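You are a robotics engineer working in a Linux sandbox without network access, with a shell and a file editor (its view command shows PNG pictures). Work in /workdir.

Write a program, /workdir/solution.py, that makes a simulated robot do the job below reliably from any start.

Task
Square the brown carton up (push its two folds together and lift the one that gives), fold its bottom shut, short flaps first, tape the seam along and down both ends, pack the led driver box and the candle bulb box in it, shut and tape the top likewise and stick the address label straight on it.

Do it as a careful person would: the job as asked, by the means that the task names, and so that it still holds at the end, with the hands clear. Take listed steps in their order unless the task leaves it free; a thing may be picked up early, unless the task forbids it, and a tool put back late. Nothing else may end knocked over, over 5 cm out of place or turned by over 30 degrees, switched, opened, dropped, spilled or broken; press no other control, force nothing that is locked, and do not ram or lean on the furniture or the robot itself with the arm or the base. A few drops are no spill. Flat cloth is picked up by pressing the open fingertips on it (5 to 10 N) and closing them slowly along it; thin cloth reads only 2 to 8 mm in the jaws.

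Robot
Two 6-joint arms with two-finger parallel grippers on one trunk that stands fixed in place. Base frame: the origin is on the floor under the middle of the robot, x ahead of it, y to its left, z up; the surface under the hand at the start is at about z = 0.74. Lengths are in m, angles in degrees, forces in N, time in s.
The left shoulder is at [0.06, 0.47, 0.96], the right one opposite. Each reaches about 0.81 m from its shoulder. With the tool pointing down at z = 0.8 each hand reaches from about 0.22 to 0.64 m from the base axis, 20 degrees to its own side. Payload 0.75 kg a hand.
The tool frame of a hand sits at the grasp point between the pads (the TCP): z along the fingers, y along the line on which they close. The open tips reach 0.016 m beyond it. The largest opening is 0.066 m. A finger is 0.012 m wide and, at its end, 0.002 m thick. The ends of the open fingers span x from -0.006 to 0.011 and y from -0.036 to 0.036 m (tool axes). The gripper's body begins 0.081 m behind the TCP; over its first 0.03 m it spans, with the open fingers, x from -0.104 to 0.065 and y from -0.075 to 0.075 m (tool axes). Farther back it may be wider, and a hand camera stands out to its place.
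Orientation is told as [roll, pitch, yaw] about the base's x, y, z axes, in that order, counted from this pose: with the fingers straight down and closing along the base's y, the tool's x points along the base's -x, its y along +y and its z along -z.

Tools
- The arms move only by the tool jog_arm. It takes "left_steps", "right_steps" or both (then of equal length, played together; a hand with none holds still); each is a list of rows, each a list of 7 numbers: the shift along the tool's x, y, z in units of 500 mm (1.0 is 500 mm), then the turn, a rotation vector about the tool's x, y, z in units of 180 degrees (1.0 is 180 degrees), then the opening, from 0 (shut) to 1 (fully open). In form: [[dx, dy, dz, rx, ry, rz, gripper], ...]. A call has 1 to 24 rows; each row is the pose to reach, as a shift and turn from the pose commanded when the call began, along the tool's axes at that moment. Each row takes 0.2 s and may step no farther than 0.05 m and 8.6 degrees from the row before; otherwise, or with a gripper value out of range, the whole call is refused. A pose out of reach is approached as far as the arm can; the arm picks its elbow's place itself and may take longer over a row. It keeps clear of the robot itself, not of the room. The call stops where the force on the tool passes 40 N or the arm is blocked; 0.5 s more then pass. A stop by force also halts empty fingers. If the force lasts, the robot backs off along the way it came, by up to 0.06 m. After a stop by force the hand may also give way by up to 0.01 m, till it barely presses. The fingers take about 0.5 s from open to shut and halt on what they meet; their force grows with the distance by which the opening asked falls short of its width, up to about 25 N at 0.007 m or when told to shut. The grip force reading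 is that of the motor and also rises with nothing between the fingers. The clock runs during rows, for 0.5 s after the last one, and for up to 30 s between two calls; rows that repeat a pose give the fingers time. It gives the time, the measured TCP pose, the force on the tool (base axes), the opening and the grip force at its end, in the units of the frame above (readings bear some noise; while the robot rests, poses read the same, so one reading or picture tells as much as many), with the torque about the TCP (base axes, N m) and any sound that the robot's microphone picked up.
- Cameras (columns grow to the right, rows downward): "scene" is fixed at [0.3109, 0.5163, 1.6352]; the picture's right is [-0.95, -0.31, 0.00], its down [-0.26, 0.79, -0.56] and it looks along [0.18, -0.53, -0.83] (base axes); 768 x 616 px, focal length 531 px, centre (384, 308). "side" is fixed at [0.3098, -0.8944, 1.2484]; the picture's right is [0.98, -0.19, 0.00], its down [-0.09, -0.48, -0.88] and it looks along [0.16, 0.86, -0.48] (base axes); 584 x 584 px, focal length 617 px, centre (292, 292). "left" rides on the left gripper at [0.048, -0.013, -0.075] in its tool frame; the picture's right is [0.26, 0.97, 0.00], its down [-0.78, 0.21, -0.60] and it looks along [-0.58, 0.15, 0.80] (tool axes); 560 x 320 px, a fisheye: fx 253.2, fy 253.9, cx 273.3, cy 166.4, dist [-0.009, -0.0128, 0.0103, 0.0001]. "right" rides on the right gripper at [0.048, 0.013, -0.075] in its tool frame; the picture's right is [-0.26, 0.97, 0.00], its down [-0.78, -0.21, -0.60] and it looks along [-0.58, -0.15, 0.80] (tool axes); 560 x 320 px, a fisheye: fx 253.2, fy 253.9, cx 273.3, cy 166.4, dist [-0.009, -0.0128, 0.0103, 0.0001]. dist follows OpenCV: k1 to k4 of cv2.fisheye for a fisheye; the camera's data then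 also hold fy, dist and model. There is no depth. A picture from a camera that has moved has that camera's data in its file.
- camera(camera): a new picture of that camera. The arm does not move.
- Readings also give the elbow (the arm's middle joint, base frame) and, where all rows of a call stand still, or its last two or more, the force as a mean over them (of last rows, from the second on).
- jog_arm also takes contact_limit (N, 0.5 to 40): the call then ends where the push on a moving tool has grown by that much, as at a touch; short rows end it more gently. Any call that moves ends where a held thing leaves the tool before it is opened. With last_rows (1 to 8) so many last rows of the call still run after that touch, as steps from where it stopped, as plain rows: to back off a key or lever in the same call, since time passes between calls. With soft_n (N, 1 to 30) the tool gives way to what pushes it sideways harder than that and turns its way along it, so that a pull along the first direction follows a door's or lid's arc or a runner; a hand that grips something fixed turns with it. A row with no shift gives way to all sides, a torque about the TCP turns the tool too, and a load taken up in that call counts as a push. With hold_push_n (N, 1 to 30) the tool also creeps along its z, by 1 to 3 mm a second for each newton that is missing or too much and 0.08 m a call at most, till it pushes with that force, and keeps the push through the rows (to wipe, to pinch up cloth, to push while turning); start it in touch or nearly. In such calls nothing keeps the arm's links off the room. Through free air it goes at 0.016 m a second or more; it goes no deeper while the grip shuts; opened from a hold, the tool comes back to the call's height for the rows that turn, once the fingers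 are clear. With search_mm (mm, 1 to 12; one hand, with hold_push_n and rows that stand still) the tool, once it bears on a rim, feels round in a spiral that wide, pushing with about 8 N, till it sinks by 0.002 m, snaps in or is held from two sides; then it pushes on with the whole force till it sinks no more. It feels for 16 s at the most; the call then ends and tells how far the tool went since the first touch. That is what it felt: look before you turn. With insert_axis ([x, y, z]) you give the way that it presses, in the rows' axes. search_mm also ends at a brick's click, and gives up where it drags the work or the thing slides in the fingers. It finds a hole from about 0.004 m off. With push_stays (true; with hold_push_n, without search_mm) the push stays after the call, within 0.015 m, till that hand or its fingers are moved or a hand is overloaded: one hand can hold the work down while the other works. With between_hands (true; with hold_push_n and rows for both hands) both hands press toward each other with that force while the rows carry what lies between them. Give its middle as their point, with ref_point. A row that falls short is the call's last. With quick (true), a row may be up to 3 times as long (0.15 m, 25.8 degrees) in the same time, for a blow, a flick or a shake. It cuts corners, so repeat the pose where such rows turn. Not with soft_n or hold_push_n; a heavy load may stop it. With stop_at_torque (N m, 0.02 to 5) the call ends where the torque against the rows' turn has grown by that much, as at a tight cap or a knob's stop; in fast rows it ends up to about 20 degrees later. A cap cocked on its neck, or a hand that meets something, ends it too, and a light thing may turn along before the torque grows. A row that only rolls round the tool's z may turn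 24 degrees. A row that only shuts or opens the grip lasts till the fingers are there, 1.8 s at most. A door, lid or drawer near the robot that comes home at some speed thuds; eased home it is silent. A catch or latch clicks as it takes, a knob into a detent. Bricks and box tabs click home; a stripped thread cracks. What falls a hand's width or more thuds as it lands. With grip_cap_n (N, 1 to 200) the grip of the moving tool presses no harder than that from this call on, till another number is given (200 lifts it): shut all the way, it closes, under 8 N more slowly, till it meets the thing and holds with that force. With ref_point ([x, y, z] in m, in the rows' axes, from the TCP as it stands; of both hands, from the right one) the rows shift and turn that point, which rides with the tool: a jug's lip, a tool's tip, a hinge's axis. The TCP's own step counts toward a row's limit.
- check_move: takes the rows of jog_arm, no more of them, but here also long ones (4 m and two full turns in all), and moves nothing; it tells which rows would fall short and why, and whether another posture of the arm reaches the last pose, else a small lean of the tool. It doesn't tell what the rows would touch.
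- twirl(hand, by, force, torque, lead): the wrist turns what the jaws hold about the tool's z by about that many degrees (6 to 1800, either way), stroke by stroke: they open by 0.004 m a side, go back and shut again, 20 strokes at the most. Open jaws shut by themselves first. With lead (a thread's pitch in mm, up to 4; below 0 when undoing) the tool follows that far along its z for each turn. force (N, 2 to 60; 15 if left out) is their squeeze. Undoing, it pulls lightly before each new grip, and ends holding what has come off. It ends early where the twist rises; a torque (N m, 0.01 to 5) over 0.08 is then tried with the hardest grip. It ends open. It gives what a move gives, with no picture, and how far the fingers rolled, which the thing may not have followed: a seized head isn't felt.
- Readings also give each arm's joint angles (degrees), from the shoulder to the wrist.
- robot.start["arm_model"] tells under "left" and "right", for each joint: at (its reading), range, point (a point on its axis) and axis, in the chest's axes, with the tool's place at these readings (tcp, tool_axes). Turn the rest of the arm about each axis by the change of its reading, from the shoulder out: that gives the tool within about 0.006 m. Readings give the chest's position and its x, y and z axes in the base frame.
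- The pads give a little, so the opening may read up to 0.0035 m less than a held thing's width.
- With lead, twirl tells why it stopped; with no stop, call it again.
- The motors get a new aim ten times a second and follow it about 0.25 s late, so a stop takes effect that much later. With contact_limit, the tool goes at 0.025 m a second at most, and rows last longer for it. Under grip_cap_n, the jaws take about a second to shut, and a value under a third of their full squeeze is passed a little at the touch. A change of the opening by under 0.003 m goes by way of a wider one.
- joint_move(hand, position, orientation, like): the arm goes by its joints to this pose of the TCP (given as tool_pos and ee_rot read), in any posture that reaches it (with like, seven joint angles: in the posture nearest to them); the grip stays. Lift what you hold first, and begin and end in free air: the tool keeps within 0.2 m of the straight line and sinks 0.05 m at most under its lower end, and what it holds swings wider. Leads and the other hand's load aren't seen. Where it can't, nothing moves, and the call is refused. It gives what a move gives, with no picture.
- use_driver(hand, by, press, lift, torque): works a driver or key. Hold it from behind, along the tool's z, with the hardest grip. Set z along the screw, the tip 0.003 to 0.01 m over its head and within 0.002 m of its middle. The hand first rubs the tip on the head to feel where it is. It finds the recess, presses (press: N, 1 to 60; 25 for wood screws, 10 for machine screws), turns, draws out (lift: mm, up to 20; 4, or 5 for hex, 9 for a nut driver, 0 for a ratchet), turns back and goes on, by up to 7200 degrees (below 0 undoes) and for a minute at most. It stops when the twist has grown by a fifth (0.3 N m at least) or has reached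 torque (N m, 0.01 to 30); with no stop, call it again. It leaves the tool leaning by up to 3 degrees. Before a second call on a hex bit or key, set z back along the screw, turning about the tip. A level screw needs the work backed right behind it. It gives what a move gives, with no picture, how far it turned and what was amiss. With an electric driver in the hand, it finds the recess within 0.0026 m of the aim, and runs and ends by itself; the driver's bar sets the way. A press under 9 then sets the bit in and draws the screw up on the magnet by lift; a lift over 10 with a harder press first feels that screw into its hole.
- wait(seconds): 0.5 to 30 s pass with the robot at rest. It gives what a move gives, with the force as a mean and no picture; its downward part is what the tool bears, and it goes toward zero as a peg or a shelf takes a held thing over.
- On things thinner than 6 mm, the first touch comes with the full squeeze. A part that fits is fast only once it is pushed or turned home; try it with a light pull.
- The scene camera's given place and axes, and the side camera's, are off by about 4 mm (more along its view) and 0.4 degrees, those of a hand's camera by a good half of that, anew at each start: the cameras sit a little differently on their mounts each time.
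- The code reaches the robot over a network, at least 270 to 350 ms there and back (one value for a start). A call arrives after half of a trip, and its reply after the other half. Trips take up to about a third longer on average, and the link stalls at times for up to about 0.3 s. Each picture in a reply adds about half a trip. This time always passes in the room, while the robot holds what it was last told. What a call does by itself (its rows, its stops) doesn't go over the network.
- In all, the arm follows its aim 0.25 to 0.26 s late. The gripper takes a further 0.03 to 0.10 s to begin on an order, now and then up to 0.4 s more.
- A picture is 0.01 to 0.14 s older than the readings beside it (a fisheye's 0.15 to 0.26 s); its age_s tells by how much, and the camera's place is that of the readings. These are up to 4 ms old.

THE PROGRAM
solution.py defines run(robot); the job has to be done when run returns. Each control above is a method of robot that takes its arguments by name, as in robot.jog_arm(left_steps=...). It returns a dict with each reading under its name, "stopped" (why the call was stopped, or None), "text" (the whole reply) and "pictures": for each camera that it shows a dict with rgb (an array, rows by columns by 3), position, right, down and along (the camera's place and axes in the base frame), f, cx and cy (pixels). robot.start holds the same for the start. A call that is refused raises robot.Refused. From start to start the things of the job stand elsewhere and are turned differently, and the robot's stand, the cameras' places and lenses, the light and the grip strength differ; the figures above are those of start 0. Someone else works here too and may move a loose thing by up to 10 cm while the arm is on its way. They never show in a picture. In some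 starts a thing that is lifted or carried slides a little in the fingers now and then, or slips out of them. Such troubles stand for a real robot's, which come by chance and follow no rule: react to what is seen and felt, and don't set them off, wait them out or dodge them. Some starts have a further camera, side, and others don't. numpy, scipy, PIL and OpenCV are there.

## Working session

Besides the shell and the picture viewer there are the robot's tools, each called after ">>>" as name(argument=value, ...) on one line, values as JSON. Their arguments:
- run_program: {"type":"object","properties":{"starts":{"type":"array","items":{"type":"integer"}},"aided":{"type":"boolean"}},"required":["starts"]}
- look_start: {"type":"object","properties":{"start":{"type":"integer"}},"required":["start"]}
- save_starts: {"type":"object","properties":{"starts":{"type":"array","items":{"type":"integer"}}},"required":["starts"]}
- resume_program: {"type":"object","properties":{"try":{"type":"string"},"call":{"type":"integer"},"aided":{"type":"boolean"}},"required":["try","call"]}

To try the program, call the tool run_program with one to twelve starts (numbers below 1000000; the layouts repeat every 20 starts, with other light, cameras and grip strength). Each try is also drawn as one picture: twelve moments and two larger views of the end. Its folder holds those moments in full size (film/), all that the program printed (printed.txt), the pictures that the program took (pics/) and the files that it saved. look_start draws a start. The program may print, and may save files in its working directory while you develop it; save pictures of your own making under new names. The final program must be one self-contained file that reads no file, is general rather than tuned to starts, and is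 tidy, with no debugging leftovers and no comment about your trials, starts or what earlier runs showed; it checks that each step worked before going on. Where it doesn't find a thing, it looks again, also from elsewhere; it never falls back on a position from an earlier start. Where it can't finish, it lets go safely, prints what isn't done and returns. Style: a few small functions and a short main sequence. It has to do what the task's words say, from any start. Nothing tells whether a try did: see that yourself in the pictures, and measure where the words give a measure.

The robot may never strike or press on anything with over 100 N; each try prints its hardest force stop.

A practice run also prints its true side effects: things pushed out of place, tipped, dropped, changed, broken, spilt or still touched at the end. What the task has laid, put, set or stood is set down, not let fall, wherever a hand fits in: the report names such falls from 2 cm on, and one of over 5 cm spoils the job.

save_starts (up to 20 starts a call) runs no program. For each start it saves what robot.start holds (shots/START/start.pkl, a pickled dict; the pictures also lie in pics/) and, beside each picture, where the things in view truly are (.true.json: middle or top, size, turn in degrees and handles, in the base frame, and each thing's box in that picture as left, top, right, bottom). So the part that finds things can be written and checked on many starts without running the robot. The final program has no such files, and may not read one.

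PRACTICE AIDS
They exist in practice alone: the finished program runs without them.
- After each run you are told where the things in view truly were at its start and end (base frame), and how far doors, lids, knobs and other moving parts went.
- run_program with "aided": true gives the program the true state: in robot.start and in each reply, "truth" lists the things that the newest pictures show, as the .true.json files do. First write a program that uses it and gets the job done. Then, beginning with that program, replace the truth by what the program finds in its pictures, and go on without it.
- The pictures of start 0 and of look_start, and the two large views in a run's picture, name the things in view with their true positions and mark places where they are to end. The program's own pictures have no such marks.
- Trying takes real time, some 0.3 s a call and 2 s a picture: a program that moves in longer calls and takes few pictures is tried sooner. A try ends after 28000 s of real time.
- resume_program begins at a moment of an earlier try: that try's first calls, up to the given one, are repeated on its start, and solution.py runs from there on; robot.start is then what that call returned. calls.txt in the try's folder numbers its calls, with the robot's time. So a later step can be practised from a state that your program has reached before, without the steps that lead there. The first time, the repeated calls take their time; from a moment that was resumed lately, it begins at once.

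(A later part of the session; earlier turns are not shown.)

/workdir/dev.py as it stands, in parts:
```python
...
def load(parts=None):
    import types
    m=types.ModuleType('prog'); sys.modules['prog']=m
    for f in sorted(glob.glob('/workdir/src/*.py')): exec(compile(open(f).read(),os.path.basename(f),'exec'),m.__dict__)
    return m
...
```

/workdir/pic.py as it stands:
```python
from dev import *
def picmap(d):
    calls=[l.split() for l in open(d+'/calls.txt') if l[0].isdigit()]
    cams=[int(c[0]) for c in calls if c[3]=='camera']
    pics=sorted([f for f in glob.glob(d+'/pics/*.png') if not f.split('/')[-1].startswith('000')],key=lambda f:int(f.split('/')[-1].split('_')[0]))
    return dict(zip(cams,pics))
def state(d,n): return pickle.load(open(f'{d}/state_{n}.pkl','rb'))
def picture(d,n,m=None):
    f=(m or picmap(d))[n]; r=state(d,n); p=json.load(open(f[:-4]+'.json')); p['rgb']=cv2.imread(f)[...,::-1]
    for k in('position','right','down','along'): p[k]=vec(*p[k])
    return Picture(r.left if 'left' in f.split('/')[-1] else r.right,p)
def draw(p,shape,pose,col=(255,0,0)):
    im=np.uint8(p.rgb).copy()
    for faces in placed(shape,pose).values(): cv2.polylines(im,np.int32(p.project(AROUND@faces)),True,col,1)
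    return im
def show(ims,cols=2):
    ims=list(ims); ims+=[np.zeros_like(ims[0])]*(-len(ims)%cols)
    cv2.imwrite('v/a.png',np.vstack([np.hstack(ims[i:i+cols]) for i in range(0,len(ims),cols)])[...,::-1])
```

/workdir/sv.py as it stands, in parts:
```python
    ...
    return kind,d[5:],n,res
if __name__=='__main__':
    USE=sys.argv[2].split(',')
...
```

```bash
cd /workdir && cat src/d_tape.py && cat src/g_main.py
```

```text
# ---------------------------------------------------------------- taping

# In the gun's own axes (x from the handle to the head, z along the roll's axle), from its middle.
ROLLER, GUN_GRASP = vec(0.141, -0.050, 0), vec(-0.045, -0.017, -0.021)
ROLLER_RADIUS = 0.0125

# The gun in the jaws: where the fingertips are on it, their angle to its handle, and how far
# the roller's push pries it round between them.
Hold = namedtuple("Hold", "tip pivot pry")


def in_hand(arm, pose):
    """The gun's origin and axes from the fingertips' x and z on it in mm, the pivot, the pry and its twist."""
    tip, axes = arm.measured()
    gun = axes @ rot(Z, pose[4]) @ facing(X, pose[2]).T @ rot(Z, pose[3])
    return tip - gun @ vec(pose[0] / 1000, GUN_GRASP[1], 0.029 + pose[1] / 1000), gun


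def check_hold(rig):
    """Brings the hold on the gun up to date from a picture, and sees that the gun has not slid in the jaws."""
    arm, hold = rig.right, rig.hold
    expect(0.015 < arm.width < 0.035, "the tape gun is not in the jaws")
    shape = GUN._replace(parts=lambda *angles: GUN.parts(), angles=(0, 0), spread=(4, 3), place=partial(in_hand, arm))
    pictures = [photograph(rig, arm)]
    starts = [vec(1000 * hold.tip[0], 1000 * hold.tip[2] + up, hold.pivot + more, 0, 0)
              for up, more in ((0, -9), (0, 0), (0, 9), (18, 0), (18, -15))]
    pose, fit = best_of(refine(pictures, shape, start, (24, 16, 10, 6, 4)) for start in starts)
    if fit > 0.45:
        rig.hold = hold = hold._replace(tip=vec(pose[0] / 1000, GUN_GRASP[1], pose[1] / 1000), pivot=pose[2])
    axes = facing(X, hold.pivot)
    arm.contact, arm.load = axes.T @ (ROLLER - hold.tip), (axes.T @ (0.02 * X - hold.tip), 3.0)
    expect(hold.tip[2] < -0.003 and abs(hold.pivot - 39) < 13, "the tape gun has slid in the jaws")
    return fit


def gun_aim(rig, roller, way, slope, force=NONE):
    """The hand for the roller at a point, with the handle rising at that slope along the tape's way."""
    tip, pivot, pry = rig.hold
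    x, y = -way * cos(slope) - Z * sin(slope), -way * sin(slope) + Z * cos(slope)
    for skew in range(16):
        gun = rot(y, skew) @ np.c_[x, y, np.cross(x, y)]
        aim = Aim(roller + gun @ (tip - ROLLER), gun @ rot(Z, -pry) @ facing(X, pivot), 0, force)
        if rig.right.stretch(aim.tip, aim.axes) < REACH:
            break
    return aim


def feel_pry(rig, point, normal):
    """Reckons the pry from where the hand is, given that the roller bears on a face."""
    tip, axes = rig.right.measured()
    gun = axes @ facing(X, rig.hold.pivot).T
    gap = lambda pry: (tip + gun @ rot(Z, pry) @ (ROLLER - rig.hold.tip) - point) @ normal
    options = np.clip(rig.hold.pry + np.arange(-3, 3.1, 0.5), -8, 10)
    rig.hold = rig.hold._replace(pry=min(options, key=lambda pry: abs(gap(pry) - ROLLER_RADIUS)))


def roll(rig, edge, way, pry, *strokes, step=0.007, **options):
    """Takes the roller through strokes: how far along and above an edge it is, the slope, and its push and lift."""
    rig.hold = rig.hold if pry is None else rig.hold._replace(pry=pry)
    rig.go(rig.right, *[gun_aim(rig, edge + along * way + up * Z, way, slope, push * way + lift * Z)
                        for along, up, slope, push, lift in strokes], step=step, **options)


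def gun_grasp(arm, gun, spot=GUN_GRASP):
    """The open hand round the gun's handle, flatter if it is far and turned if the wrist would be at its stop."""
    tip = gun.centre + rot(Z, yaw_of(gun.u)) @ spot
    pitch = np.interp(arm.stretch(tip, facing(gun.u, 62)), (0.545, 0.575), (62, 53))
    for yaw in (0, 3, -3, 6, -6, 9, -9, 12, -12):
        aim = Aim(tip, facing(rot(Z, yaw) @ gun.u, pitch), 0.8)
        if all(abs(arm.postures(*pose[:2])[0][5]) < HIGH[5] - 4 for pose in (aim, *over_gun(arm, aim))):
            break
    return aim


def over_gun(arm, grasp):
    """The way from where the gun is gripped up and back toward the shoulder."""
    back = unit(at_height(arm.shoulder - grasp.tip, 0))
    return [grasp._replace(tip=grasp.tip + out * back + up * Z) for out, up in ((0, 0.09), (0.02, 0.16), (0.1, 0.28))]


def grip_gun(rig):
    """Grips the tape gun by its handle."""
    arm, gun = rig.right, find_gun(rig)
    grasp = gun_grasp(arm, gun)
    rig.approach(arm, *over_gun(arm, grasp)[1::-1], then=[grasp], hold=1)
    gun = confirm(rig, arm, GUN, gun)
    grasp = gun_grasp(arm, gun)
    rig.go(arm, grasp._replace(tip=grasp.tip - 0.045 * grasp.axes[:, 2]), grasp, step=0.012, hold=1)
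    rig.go(arm, Aim(grip=0), hold=5, grip_cap_n=15)
    expect(0.015 < arm.width < 0.03, "the tape gun is not in the jaws")
    rig.home, rig.put_back = rig.home or gun, return_gun


def lift_gun(rig):
    """Lifts the gun in a light grip, so that its head sinks till its handle lies well between the fingers.

    The outstretched arm cannot bear it, so a far gun is first drawn nearer with its head on the table.
    """
    arm, grasp = rig.right, rig.right.aim()
    out = at_height(grasp.tip - arm.shoulder, 0)
    near = grasp._replace(tip=grasp.tip - max(norm(out) - 0.575, 0) * unit(out))
    rig.hold, arm.load = Hold(GUN_GRASP + 0.006 * Z, 38, 0), (vec(0.035, 0, 0.055), 3.0)
    rig.go(arm, raised(grasp, 0.018), raised(near, 0.035), *over_gun(arm, near), step=0.014, hold=2)
    rig.go(arm, Aim(grip=0), hold=2, grip_cap_n=200)
    expect(check_hold(rig) > 0.45, "the tape gun does not lie well in the jaws")


def return_gun(rig):
    """Lays the tape gun where it was."""
    arm = rig.right
    grasp = gun_grasp(arm, rig.home, rig.hold.tip - (0.002, 0, 0.003))._replace(grip=0)
    rig.approach(arm, *over_gun(arm, grasp)[::-1], step=0.02)
    arm.contact, arm.load = NONE, (NONE, 0.0)
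    rig.go(arm, raised(grasp, 0.004), step=0.008, hold=1)
    rig.go(arm, Aim(grip=0.8), hold=2)
    rig.home = rig.put_back = None
    rig.shift(arm, 0.01 * Z - 0.06 * grasp.axes[:, 2], step=0.015)
    rig.shift(arm, 0.12 * Z)


def hold_seam(rig, carton):
    """Shuts both long flaps, and keeps them shut with the left fingers astride the seam, toward its near end."""
    u, left = carton.u, left_of(carton.u)
    shut = on_long(carton._replace(centre=carton.centre + 0.04 * u - 0.025 * left), 1, 90, press=1.4)
    spot = Aim(carton.centre - 0.053 * u + 0.008 * Z, facing(rot(Z, -14) @ u, 55), 1)
    over = spot._replace(tip=spot.tip + 0.007 * left)
    rig.approach_both((raised(over, 0.09), raised(shut, 0.09)), (raised(over, 0.06), raised(shut, 0.045)))
    rig.go(rig.right, shut, step=0.008, hold=1)
    rig.go(rig.left, raised(over, 0.03), spot._replace(grip=0.85, force=-16 * Z), step=0.008, hold=1)
    rig.shift(rig.right, 0.1 * Z - 0.03 * left)
    expect(rig.left.measured()[0][2] < spot.tip[2] + 0.006, "the long flaps do not shut")


def hold_beside_seam(rig, carton):
    """Moves the left hand out of the gun's way, to press on the left flap alone."""
    inward = -left_of(carton.u)
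    spot = Aim(carton.centre - 0.05 * inward + 0.008 * Z, lean(inward, 52, left_of(inward)), 0.7)
    aside = spot._replace(tip=spot.tip - 0.06 * inward + 0.03 * Z)
    rig.shift(rig.left, 0.014 * Z)
    rig.go(rig.left, Aim(rig.left.aim().tip - 0.1 * inward), aside, raised(spot, 0.015), raised(spot, 0.004))
    rig.go(rig.left, spot._replace(force=-16 * Z), hold=1)


def roll_up_far_wall(rig, edge, way, push):
    """Sticks the tape's end on the far wall and rolls it up to the edge; tells whether tape ran."""
    rig.hold = rig.hold._replace(pry=0)
    rig.approach(rig.right, *[gun_aim(rig, edge - 0.025 * way + up * Z, way, 68) for up in (0.07, 0.03)],
                 then=[gun_aim(rig, edge + 0.2 * way, way, 45)], step=0.015)
    check_hold(rig)
    roll(rig, edge, way, 0, (-0.025, 0, 74, 0, 0), (-0.022, -0.041, 76, 0, 0), step=0.012)
    roll(rig, edge, way, 2, (-ROLLER_RADIUS, -0.041, 76, push, 0), hold=1)
    rig.heard = ""
    for up in (-0.042, -0.026, -0.006):
        feel_pry(rig, edge, -way)
        roll(rig, edge, way, None, (-ROLLER_RADIUS, up, 76, push, 1))
    roll(rig, edge, way, 0.5 * rig.hold.pry, (-0.014, 0.008, 74, 1.5, 0))
    return "rip" in rig.heard


def roll_along(rig, edge, way, *spots):
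    """Rolls the tape along the top, to so far from the far edge."""
    rig.heard = ""
    for along in spots:
        roll(rig, edge, way, None, (along, ROLLER_RADIUS, np.interp(along, (0, 0.2), (58, 44)), 1.5, -6), step=0.01)
        feel_pry(rig, edge, Z)
    expect("rip" in rig.heard and "snap" not in rig.heard, "the tape has torn off on the top")


def roll_down_near_wall(rig, edge, way):
    """Takes the roller round the near edge, and rolls the tape down the wall."""
    give = np.clip(rig.hold.pry, 2, 6)
    roll(rig, edge, way, 0.5 * give, (-0.014, 0.014, 42, 0.5, -2))
    roll(rig, edge, way, 0, (-0.008, 0.022, 38, 0, 0), (0.02, 0.016, 32, 0, 0))
    roll(rig, edge, way, -0.35 * give, (0.025, 0, 27, 0, 0), (0.022, -0.018, 26, 0, 0))
    roll(rig, edge, way, -0.7 * give, (ROLLER_RADIUS, -0.018, 26, -5, 0), hold=1)
    rig.heard = ""
    for up in (-0.011, -0.027, -0.044):
        feel_pry(rig, edge, way)
        roll(rig, edge, way, None, (ROLLER_RADIUS, up, 26, -5.5, 0))
    expect("rip" in rig.heard and "snap" not in rig.heard, "the tape does not run down the near wall")


def cut_tape(rig, edge, way):
    """Tips the blade against the near wall till the tape snaps, and takes the gun away."""
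    for slope in range(40, 65, 4):
        feel_pry(rig, edge, way)
        roll(rig, edge, way, None, (ROLLER_RADIUS, -0.042, slope, -3.5, 0), turn=3, hold=1)
        if "snap" in rig.heard:
            break
    roll(rig, edge, way, None, (0.03, -0.035, 52, 0, 0), (0.03, 0.04, 54, 0, 0), step=0.015)


def lay_tape(rig, carton):
    """Runs the gun up the far wall, along the seam and down the near wall."""
    way = -carton.u
    far, near = [carton.centre + s * 0.1037 * way + 0.0037 * Z for s in (-1, 1)]
    expect(any(roll_up_far_wall(rig, far, way, push) for push in (5, 6.5, 8)), "the tape does not stick")
    roll(rig, far, way, 0, (-0.014, 0.022, 70, 0, 0), (0, 0.028, 64, 0, 0), (0.01, 0.022, 60, 0, 0))
    roll(rig, far, way, 1.5, (0.01, 0.014, 58, 0, -3))
    roll_along(rig, far, way, 0.014, 0.05)
    hold_beside_seam(rig, carton)
    check_hold(rig)
    roll_along(rig, far, way, 0.1, 0.15, 0.183)
    roll_down_near_wall(rig, near, way)
    cut_tape(rig, near, way)


def lift_clear(rig):
    """Takes what the right hand carries up and off to the right, if it is near the carton."""
    arm = rig.right
    tip, axes = arm.aim()[:2]
    lowest = tip + axes @ arm.contact
    if norm(at_height(lowest, TABLE) - rig.places[FLAT.name]) < 0.2:
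        rig.shift(arm, max(INVERTED + 0.08 - lowest[2], 0) * Z, step=0.015)
        rig.shift(arm, vec(-0.03, -0.08, 0))


def tape_seam(rig, height):
    """Tapes the upper seam, from down the far wall to down the near one."""
    carton = find_carton(rig, height, HALF_SHUT)
    hold_seam(rig, carton)
    grip_gun(rig)
    lift_gun(rig)
    lay_tape(rig, carton)
    lift_clear(rig)
    rig.shift(rig.left, 0.02 * Z, step=0.008)
    rig.shift(rig.left, 0.05 * Z + 0.12 * left_of(carton.u))
    return_gun(rig)


def tint(pictures, points, across):
    """By how much the colour is deeper at each point than beside it, in the picture that shows it best."""
    def depth(picture, offsets):
        return np.median([sample(picture.hsv[1], picture.project(points + offset * across)) for offset in offsets], 0)
    return np.max([(depth(picture, (-0.012, -0.006, 0.006, 0.012)) - depth(picture, (-0.05, -0.042, 0.042, 0.05)))
                   * sample(picture.free, picture.project(points)) for picture in pictures], 0)


def check_tape(rig, height):
    """Sees that tape runs all along the seam and down both ends."""
    expect(rig.home is None, "the tape gun is not back in its place")
    centre, u, _, pictures = find_carton(rig, height, SHUT)
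    rig.swing({rig.left: [viewpoint(rig.left, centre - 0.06 * u, 35, 42, 0.46, 0)],
               rig.right: [viewpoint(rig.right, centre + 0.09 * u, 115, 38, 0.44, 0)]})
    ends = [photograph(rig, arm) for arm in rig.arms]
    seam = centre + 0.004 * Z + np.linspace(-0.09, 0.09, 10)[:, None] * u
    legs = [centre + s * 0.104 * u - np.linspace(0.012, 0.036, 4)[:, None] * Z for s in (-1, 1)]
    tints = [tint(pictures + ends, seam, left_of(u)), *[tint([end], leg, left_of(u)) for end, leg in zip(ends, legs)]]
    expect(np.concatenate(tints).min() > 0.05, "some of the tape is missing")


# ---------------------------------------------------------------- the job

def still_holds(rig):
    """Whether something is in the right hand's jaws, once they have had the time to shut."""
    rig.go(rig.right, Aim(force=NONE), hold=4)
    return rig.right.width > 0.01


def withdraw(rig):
    """Puts back what the right hand carries, lets go and draws both hands back."""
    for _ in range(3):
        with suppress(Trouble):
            if rig.put_back and still_holds(rig):
                lift_clear(rig)
                rig.put_back(rig)
    rig.put_back = None
    for arm in rig.arms:
        arm.contact, arm.load = NONE, (NONE, 0.0)
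        with suppress(Trouble):
            rig.go(arm, Aim(grip=max(arm.grip, 0.8), force=NONE), hold=2, grip_cap_n=200)
            rig.shift(arm, -0.04 * arm.aim().axes[:, 2] + 0.01 * Z, step=0.015)
        with suppress(Trouble):
            rig.shift(arm, max(1.06 - arm.aim().tip[2], 0) * Z)


def tried(rig, name, action, *arguments):
    """Runs an action or a check; tells whether it went well."""
    try:
        action(rig, *arguments)
        return True
    except Trouble as trouble:
        print(f"{name}: {trouble}")
        withdraw(rig)
        return False


def attempt(rig, name, step, check=None):
    """Does a step, and anew as long as its check fails; tells whether it was done."""
    for _ in range(4):
        went_well = tried(rig, name, *step)
        if tried(rig, name, *check) if check else went_well:
            return True
    return False


# The name, the action and, unless that checks its own result, the check; both with their arguments.
STEPS = [
    ("look over the table", [survey]),
    ("make room at the led driver box", [park_box, BOXES[0]]),
    ("make room at the candle bulb box", [park_box, BOXES[1]]),
    ("bring the carton between the hands", [place_flat]),
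    ("look at it closely", [calibrate]),
    ("square it up and stand it bottom up", [stand_up], [check_flaps, INVERTED, OPEN]),
    ("fold the short bottom flaps", [fold_bottom_shorts], [check_flaps, INVERTED, SHORTS_IN]),
    ("fold the long bottom flaps", [fold_bottom_longs], [check_flaps, INVERTED, HALF_SHUT, SHUT]),
    ("tape the bottom", [tape_seam, INVERTED], [check_tape, INVERTED]),
    ("turn the carton over", [turn_over], [check_flaps, UPRIGHT, OPEN, SPREAD]),
    ("spread the top flaps", [spread_longs], [check_flaps, UPRIGHT, SPREAD]),
    ("pack the led driver box", [pack_box, BOXES[0]], [check_packed, BOXES[0]]),
    ("pack the candle bulb box", [pack_box, BOXES[1]], [check_packed, BOXES[1]]),
    ("fold the top flaps", [fold_top], [check_flaps, UPRIGHT, HALF_SHUT, SHUT]),
    ("turn the carton for taping", [turn_for_taping]),
    ("tape the top", [tape_seam, UPRIGHT], [check_tape, UPRIGHT]),
    ("turn the carton toward the label", [turn_for_label]),
    ("stick the label on", [stick_label], [check_label]),
]


def run(robot):
    rig = Rig(robot)
    for i, step in enumerate(STEPS):
        if not attempt(rig, *step):
            print("Not done:", ", ".join(name for name, *_ in STEPS[i:]))
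            break
    with suppress(Trouble):
        rest(rig, *rig.arms)
```

```bash
cd /workdir && for s in 313 314 315 316 317 318 319 320 321 322 323; do echo "== $s"; cat runs/106_start$s/printed.txt | tail -8; done; cat raw.py
```

```text
== 313
== 314
square it up and stand it bottom up: stopped in row 4 (right hand): the force on the tool passed its limit at 40 N (the readings are from after the stop); the commanded pose is now the measured one
square it up and stand it bottom up: the carton is not to be seen as it should be
== 315
make room at the candle bulb box: the candle bulb box has moved
== 316
== 317
== 318
== 319
== 320
== 321
== 322
== 323
make room at the candle bulb box: the candle bulb box has moved
from pic import *
class A0:
    side=-1; joints=np.zeros(6)
    def __init__(s,side): s.side=side
    def forward(s,q): return np.zeros(3),np.eye(3)
def rawpic(f):
    p=json.load(open(f[:-4]+'.json')); p['rgb']=cv2.imread(f)[...,::-1]
    for k in('position','right','down','along'): p[k]=vec(*p[k])
    a=A0(1 if 'left' in f.split('/')[-1] else -1); a.errors=np.zeros(12)
    return Picture(a,p)
def tintmap(p,col):
    im=np.uint8(p.rgb).copy(); e=p.evidence(col); im[e>0.9]=(255,0,255); return im
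```

```bash
cd /workdir && ls runs/106_start313/pics | tail -30 && python3 - <<'E'
from PIL import Image
im=Image.open('runs/106_start313/film.png'); print(im.size)
import glob
print(Image.open(sorted(glob.glob('runs/106_start313/film/*'))[-1]).size)
E
cat pic.py | head -60; tail -30 runs/106_start313/calls.txt
```

```text
500_right.json
500_right.png
506_right.json
506_right.png
509_right.json
509_right.png
525_right.json
525_right.png
551_left.json
551_left.png
552_right.json
552_right.png
556_left.json
556_left.png
557_right.json
557_right.png
561_left.json
561_left.png
562_right.json
562_right.png
572_left.json
572_left.png
573_right.json
573_right.png
576_right.json
576_right.png
614_left.json
614_left.png
615_right.json
615_right.png
(1280, 1000)
(640, 400)
from dev import *
def picmap(d):
    calls=[l.split() for l in open(d+'/calls.txt') if l[0].isdigit()]
    cams=[int(c[0]) for c in calls if c[3]=='camera']
    pics=sorted([f for f in glob.glob(d+'/pics/*.png') if not f.split('/')[-1].startswith('000')],key=lambda f:int(f.split('/')[-1].split('_')[0]))
    return dict(zip(cams,pics))
def state(d,n): return pickle.load(open(f'{d}/state_{n}.pkl','rb'))
def picture(d,n,m=None):
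    f=(m or picmap(d))[n]; r=state(d,n); p=json.load(open(f[:-4]+'.json')); p['rgb']=cv2.imread(f)[...,::-1]
    for k in('position','right','down','along'): p[k]=vec(*p[k])
    return Picture(r.left if 'left' in f.split('/')[-1] else r.right,p)
def draw(p,shape,pose,col=(255,0,0)):
    im=np.uint8(p.rgb).copy()
    for faces in placed(shape,pose).values(): cv2.polylines(im,np.int32(p.project(AROUND@faces)),True,col,1)
    return im
def show(ims,cols=2):
    ims=list(ims); ims+=[np.zeros_like(ims[0])]*(-len(ims)%cols)
    cv2.imwrite('v/a.png',np.vstack([np.hstack(ims[i:i+cols]) for i in range(0,len(ims),cols)])[...,::-1])
526 1409.1 s jog_arm
527 1412.7 s jog_arm
528 1414.2 s jog_arm
529 1416.1 s jog_arm
530 1417.6 s jog_arm
531 1419.9 s jog_arm
532 1421.7 s jog_arm
533 1424.0 s jog_arm
534 1425.9 s jog_arm
535 1428.6 s jog_arm
536 1430.5 s jog_arm
537 1432.8 s jog_arm
538 1434.7 s jog_arm
539 1437.4 s jog_arm
540 1439.3 s jog_arm
541 1441.4 s jog_arm
542 1443.3 s jog_arm
543 1446.0 s jog_arm
544 1447.9 s jog_arm
545 1450.0 s jog_arm
546 1451.8 s jog_arm
547 1454.7 s jog_arm
548 1456.6 s jog_arm
549 1458.2 s jog_arm
550 1464.0 s jog_arm
551 1469.6 s jog_arm
552 1475.4 s jog_arm
553 1475.8 s camera
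554 1476.2 s camera
555 1481.6 s jog_arm
```

View /workdir/runs/106_start313/film.png

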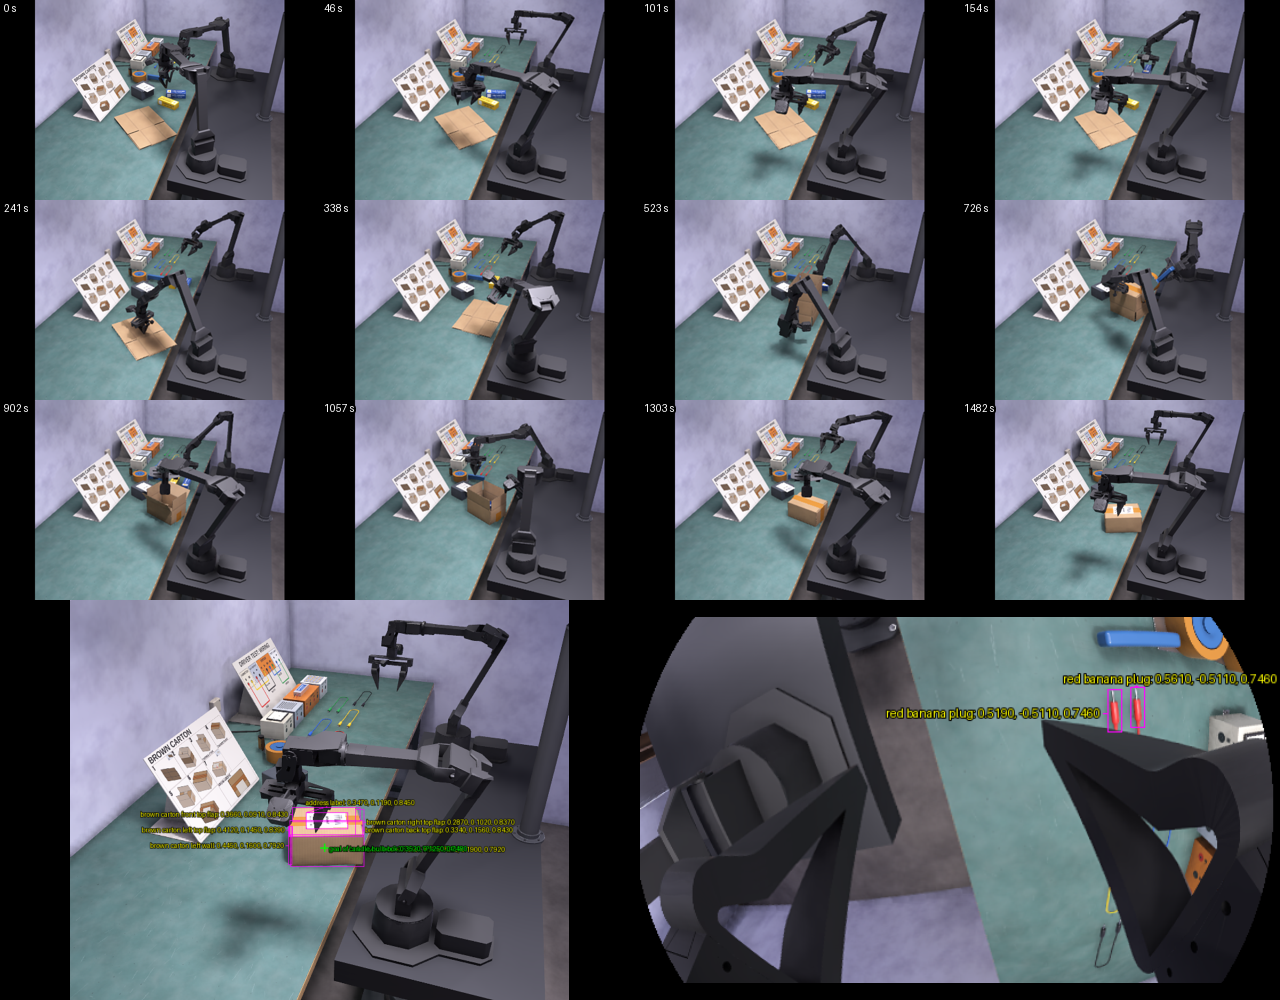

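```bash
cd /workdir && cat > ends.py <<'E'
from raw import *
def ends(d):
    m=picmap(d); out=[]
    ks=sorted(m)
    for a in ks:
        if a+1 in m and 'left' in m[a] and 'right' in m[a+1]:
            p=json.load(open(m[a+1][:-4]+'.json'))
            al=p['along']; yaw=np.degrees(np.arctan2(al[1],al[0])); pit=np.degrees(np.arcsin(-al[2]))
            if abs(yaw-115)<12 and abs(pit-38)<8: out.append((m[a],m[a+1]))
    return out
if __name__=='__main__':
    rows=[]
    for s in sys.argv[2:]:
        d=f'runs/{sys.argv[1]}_start{s}'
        e=ends(d); print(s,[x[0].split('/')[-1] for x in e])
        ims=[]
        for pair in (e[0],e[-1]):
            for f in pair:
                im=cv2.imread(f)[70:250,170:390]
                im=cv2.resize(im,None,fx=1.7,fy=1.7,interpolation=cv2.INTER_CUBIC)
                cv2.putText(im,s+' '+f.split('/')[-1][:-4],(5,18),0,0.55,(0,255,255),2)
                ims.append(im)
        rows.append(np.hstack(ims))
    cv2.imwrite('v/a.png',np.vstack(rows))
E
python3 ends.py 106 313 314 315 316 && cp v/a.png v/e1.png && python3 ends.py 106 317 318 319 320 && cp v/a.png v/e2.png && python3 ends.py 106 321 322 323 && cp v/a.png v/e3.png
```

```text
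313 []Traceback (most recent call last):
  File "/workdir/ends.py", line 17, in <module>
    for pair in (e[0],e[-1]):
                 ~^^^
IndexError: list index out of range
```

```bash
cd /workdir && python3 - <<'E'
from raw import *
d='runs/106_start313'
m=picmap(d)
for a in sorted(m):
    p=json.load(open(m[a][:-4]+'.json'))
    al=p['along']; yaw=np.degrees(np.arctan2(al[1],al[0])); pit=np.degrees(np.arcsin(-al[2]))
    print(a,m[a].split('/')[-1],np.round(p['position'],2),round(yaw),round(pit))
E
grep -n "def viewpoint" -A22 src/b3_look.py
```

```text
5 006_left.png [0.35 0.29 1.17] -130 81
8 010_left.png [0.36 0.38 1.04] -92 45
11 014_left.png [0.45 0.39 1.01] -58 58
13 017_left.png [0.37 0.33 1.05] -38 48
16 021_left.png [0.36 0.25 1.11] -106 73
22 030_right.png [ 0.33 -0.03  1.02] 85 41
25 034_right.png [ 0.43 -0.04  1.01] 53 56
27 036_right.png [0.33 0.   1.02] 35 41
30 041_right.png [0.34 0.06 1.09] 96 70
35 049_right.png [ 0.33 -0.19  1.11] 124 80
37 051_right.png [ 0.43 -0.26  1.12] 95 82
39 054_right.png [ 0.33 -0.44  1.11] 130 80
41 056_right.png [ 0.52 -0.54  1.11] 96 81
43 059_right.png [ 0.32 -0.64  1.11] 119 80
45 062_right.png [ 0.32 -0.33  1.07] 135 81
47 064_right.png [ 0.33 -0.21  1.05] 109 79
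51 069_right.png [ 0.31 -0.22  0.91] -2 52
63 084_right.png [ 0.27 -0.51  1.07] 126 79
65 087_right.png [ 0.32 -0.21  1.05] 110 79
67 090_right.png [ 0.28 -0.51  1.06] 127 79
71 095_right.png [ 0.42 -0.12  0.91] 146 55
83 109_right.png [ 0.36 -0.5   1.05] 118 79
85 112_left.png [0.36 0.34 1.11] -120 80
92 120_left.png [0.36 0.34 1.11] -121 80
99 129_left.png [0.34 0.42 1.11] -124 79
106 137_left.png [0.33 0.44 1.11] -126 79
113 145_left.png [0.36 0.42 1.11] -125 79
119 152_left.png [0.35 0.42 1.11] -123 80
121 154_left.png [0.23 0.23 1.12] -29 79
125 159_left.png [0.26 0.25 1.02] -86 44
128 162_left.png [0.37 0.25 1.01] -58 61
130 165_left.png [0.29 0.19 1.04] -36 48
133 168_left.png [0.28 0.11 1.12] -98 74
139 175_right.png [ 0.25 -0.16  1.02] 86 41
142 179_right.png [ 0.37 -0.16  1.01] 56 60
144 181_right.png [ 0.29 -0.09  1.04] 36 47
147 184_right.png [ 0.28 -0.02  1.11] 101 72
151 189_left.png [0.3  0.27 1.17] -107 78
152 190_right.png [ 0.3  -0.17  1.17] 103 75
154 192_left.png [0.3  0.3  1.12] -114 81
155 193_right.png [ 0.28 -0.04  1.12] 33 80
168 207_left.png [0.3  0.27 1.17] -106 78
169 208_right.png [ 0.3  -0.17  1.17] 102 75
183 224_left.png [0.31 0.34 1.17] -112 77
184 225_right.png [ 0.31 -0.1   1.17] 102 75
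193 235_left.png [0.34 0.35 1.26] -120 77
194 236_right.png [ 0.34 -0.11  1.26] 109 75
196 238_left.png [0.31 0.24 1.26] -114 78
197 239_right.png [ 0.31 -0.21  1.26] 112 76
210 253_left.png [0.31 0.25 1.26] -113 78
211 254_right.png [ 0.31 -0.21  1.26] 111 75
213 256_left.png [0.3  0.2  1.26] -111 78
214 257_right.png [ 0.3  -0.26  1.26] 112 76
222 266_left.png [0.3  0.2  1.26] -112 78
223 267_right.png [ 0.3  -0.26  1.26] 111 75
225 269_left.png [0.3  0.2  1.26] -112 78
226 270_right.png [ 0.3  -0.26  1.26] 110 75
235 280_right.png [ 0.45 -0.37  1.02] -11 33
238 283_right.png [ 0.6  -0.41  0.94] 124 79
244 290_right.png [ 0.51 -0.42  1.13] 129 79
247 293_right.png [ 0.38 -0.12  1.15] 53 9
262 309_right.png [ 0.26 -0.07  1.12] 52 6
291 340_left.png [0.3  0.2  1.26] -112 78
292 341_right.png [ 0.3  -0.26  1.26] 113 76
296 345_left.png [0.12 0.12 1.2 ] -55 66
297 346_right.png [ 0.53 -0.25  1.16] 136 65
301 350_left.png [0.3  0.2  1.26] -111 78
302 351_right.png [ 0.3  -0.26  1.26] 112 76
314 364_left.png [0.3  0.2  1.19] -112 78
315 365_right.png [ 0.3  -0.26  1.19] 112 76
317 367_left.png [0.31 0.23 1.19] -115 78
318 368_right.png [ 0.32 -0.22  1.19] 111 76
328 379_left.png [0.31 0.23 1.19] -115 77
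329 380_right.png [ 0.31 -0.22  1.19] 112 75
331 382_left.png [0.31 0.23 1.19] -114 78
332 383_right.png [ 0.31 -0.23  1.19] 112 75
334 385_right.png [ 0.28 -0.51  1.07] 127 79
338 390_right.png [ 0.31 -0.43  0.91] 73 54
350 402_left.png [0.31 0.23 1.19] -113 78
351 403_right.png [ 0.31 -0.23  1.19] 110 76
354 406_right.png [0.37 0.01 1.14] -115 70
356 409_left.png [0.31 0.22 1.19] -115 78
357 410_right.png [ 0.31 -0.24  1.19] 111 76
359 412_right.png [ 0.36 -0.5   1.05] 119 79
363 416_right.png [ 0.4  -0.43  0.91] 72 54
375 429_left.png [0.31 0.22 1.18] -118 78
376 430_right.png [ 0.31 -0.24  1.19] 111 75
379 433_right.png [0.37 0.01 1.14] -115 71
381 435_left.png [0.31 0.22 1.19] -116 78
382 436_right.png [ 0.32 -0.23  1.19] 110 76
390 444_left.png [0.31 0.22 1.19] -114 78
391 445_right.png [ 0.31 -0.23  1.19] 111 76
412 467_left.png [0.31 0.23 1.19] -113 78
413 468_right.png [ 0.31 -0.23  1.2 ] 110 75
415 470_right.png [ 0.49 -0.26  1.1 ] 98 79
417 472_left.png [0.31 0.22 1.19] -113 78
418 474_right.png [ 0.31 -0.24  1.19] 112 76
430 486_left.png [0.31 0.22 1.19] -113 78
431 487_right.png [ 0.32 -0.24  1.19] 113 76
440 497_right.png [ 0.45 -0.37  1.02] -11 33
443 500_right.png [ 0.61 -0.41  0.95] 124 79
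449 506_right.png [ 0.5  -0.43  1.13] 128 79
452 509_right.png [ 0.38 -0.06  1.09] 59 9
467 525_right.png [ 0.26 -0.03  1.05] 58 7
492 551_left.png [0.3  0.25 1.19] -114 78
493 552_right.png [ 0.3  -0.21  1.19] 112 75
497 556_left.png [0.12 0.17 1.13] -56 66
498 557_right.png [ 0.53 -0.19  1.09] 138 65
502 561_left.png [0.3  0.25 1.19] -114 78
503 562_right.png [ 0.3  -0.21  1.19] 111 76
513 572_left.png [0.3  0.25 1.19] -115 78
514 573_right.png [ 0.3  -0.21  1.19] 112 76
516 576_right.png [ 0.49 -0.26  1.1 ] 98 79
553 614_left.png [0.3  0.35 1.19] -121 77
554 615_right.png [ 0.3  -0.11  1.19] 110 75
13:def viewpoint(arm, target, yaw, pitch, distance, roll):
14-    """The aim at which the hand's camera looks at the target, the wrist that far off or as near as it gets."""
15-    wanted = target - distance * (heading(-arm.side * yaw) * cos(pitch) - Z * sin(pitch)) - arm.shoulder
16-    wrist = arm.shoulder + unit(wanted) * np.clip(norm(wanted), 0.27, 0.56)
17-    sight = unit(target - wrist)
18-    axes = rot(sight, arm.side * roll) @ frame(sight, -left_of(sight)) @ rot(Y, 8)
19-    posture = arm.postures(wrist + HAND * axes[:, 2], axes)[0]
20-    return Aim(*arm.forward(np.clip(posture, LOW + 20, HIGH - 20)), 1)
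21-
22-
23-def rest(rig, *arms):
24-    """Takes hands out of the way."""
25-    rig.swing({arm: [Aim(vec(0.3, 0.45 * arm.side, 1.04), facing(-arm.side * Y, 80), 1)] for arm in arms})
26-
27-
28-def photograph(rig, arm):
29-    return Picture(arm, rig.call("camera", camera=arm.name)["pictures"][arm.name])
30-
31-
32-def look(rig, arms, target, view):
33-    rig.swing({arm: [viewpoint(arm, target, *view)] for arm in arms})
34-    return [photograph(rig, arm) for arm in arms]
35-
```

```bash
cd /workdir && sed -i 's/abs(yaw-115)<12 and abs(pit-38)<8/abs(yaw-137)<14 and abs(pit-65)<6/; s/\[70:250,170:390\]/[10:190,150:390]/; s/fx=1.7,fy=1.7/fx=1.6,fy=1.6/' ends.py && python3 ends.py 106 313 314 315 316 && cp v/a.png v/e1.png && python3 ends.py 106 317 318 319 320 && cp v/a.png v/e2.png && python3 ends.py 106 321 322 323 && cp v/a.png v/e3.png
```

```text
313 ['345_left.png', '556_left.png']
314 ['421_left.png', '633_left.png']
315 ['378_left.png', '590_left.png']
316 ['330_left.png', '546_left.png']
317 ['376_left.png', '589_left.png']
318 ['345_left.png', '560_left.png']
319 ['335_left.png', '550_left.png']
320 ['332_left.png', '545_left.png']
321 ['355_left.png', '569_left.png']
322 ['330_left.png', '546_left.png']
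323 ['368_left.png', '583_left.png']
```

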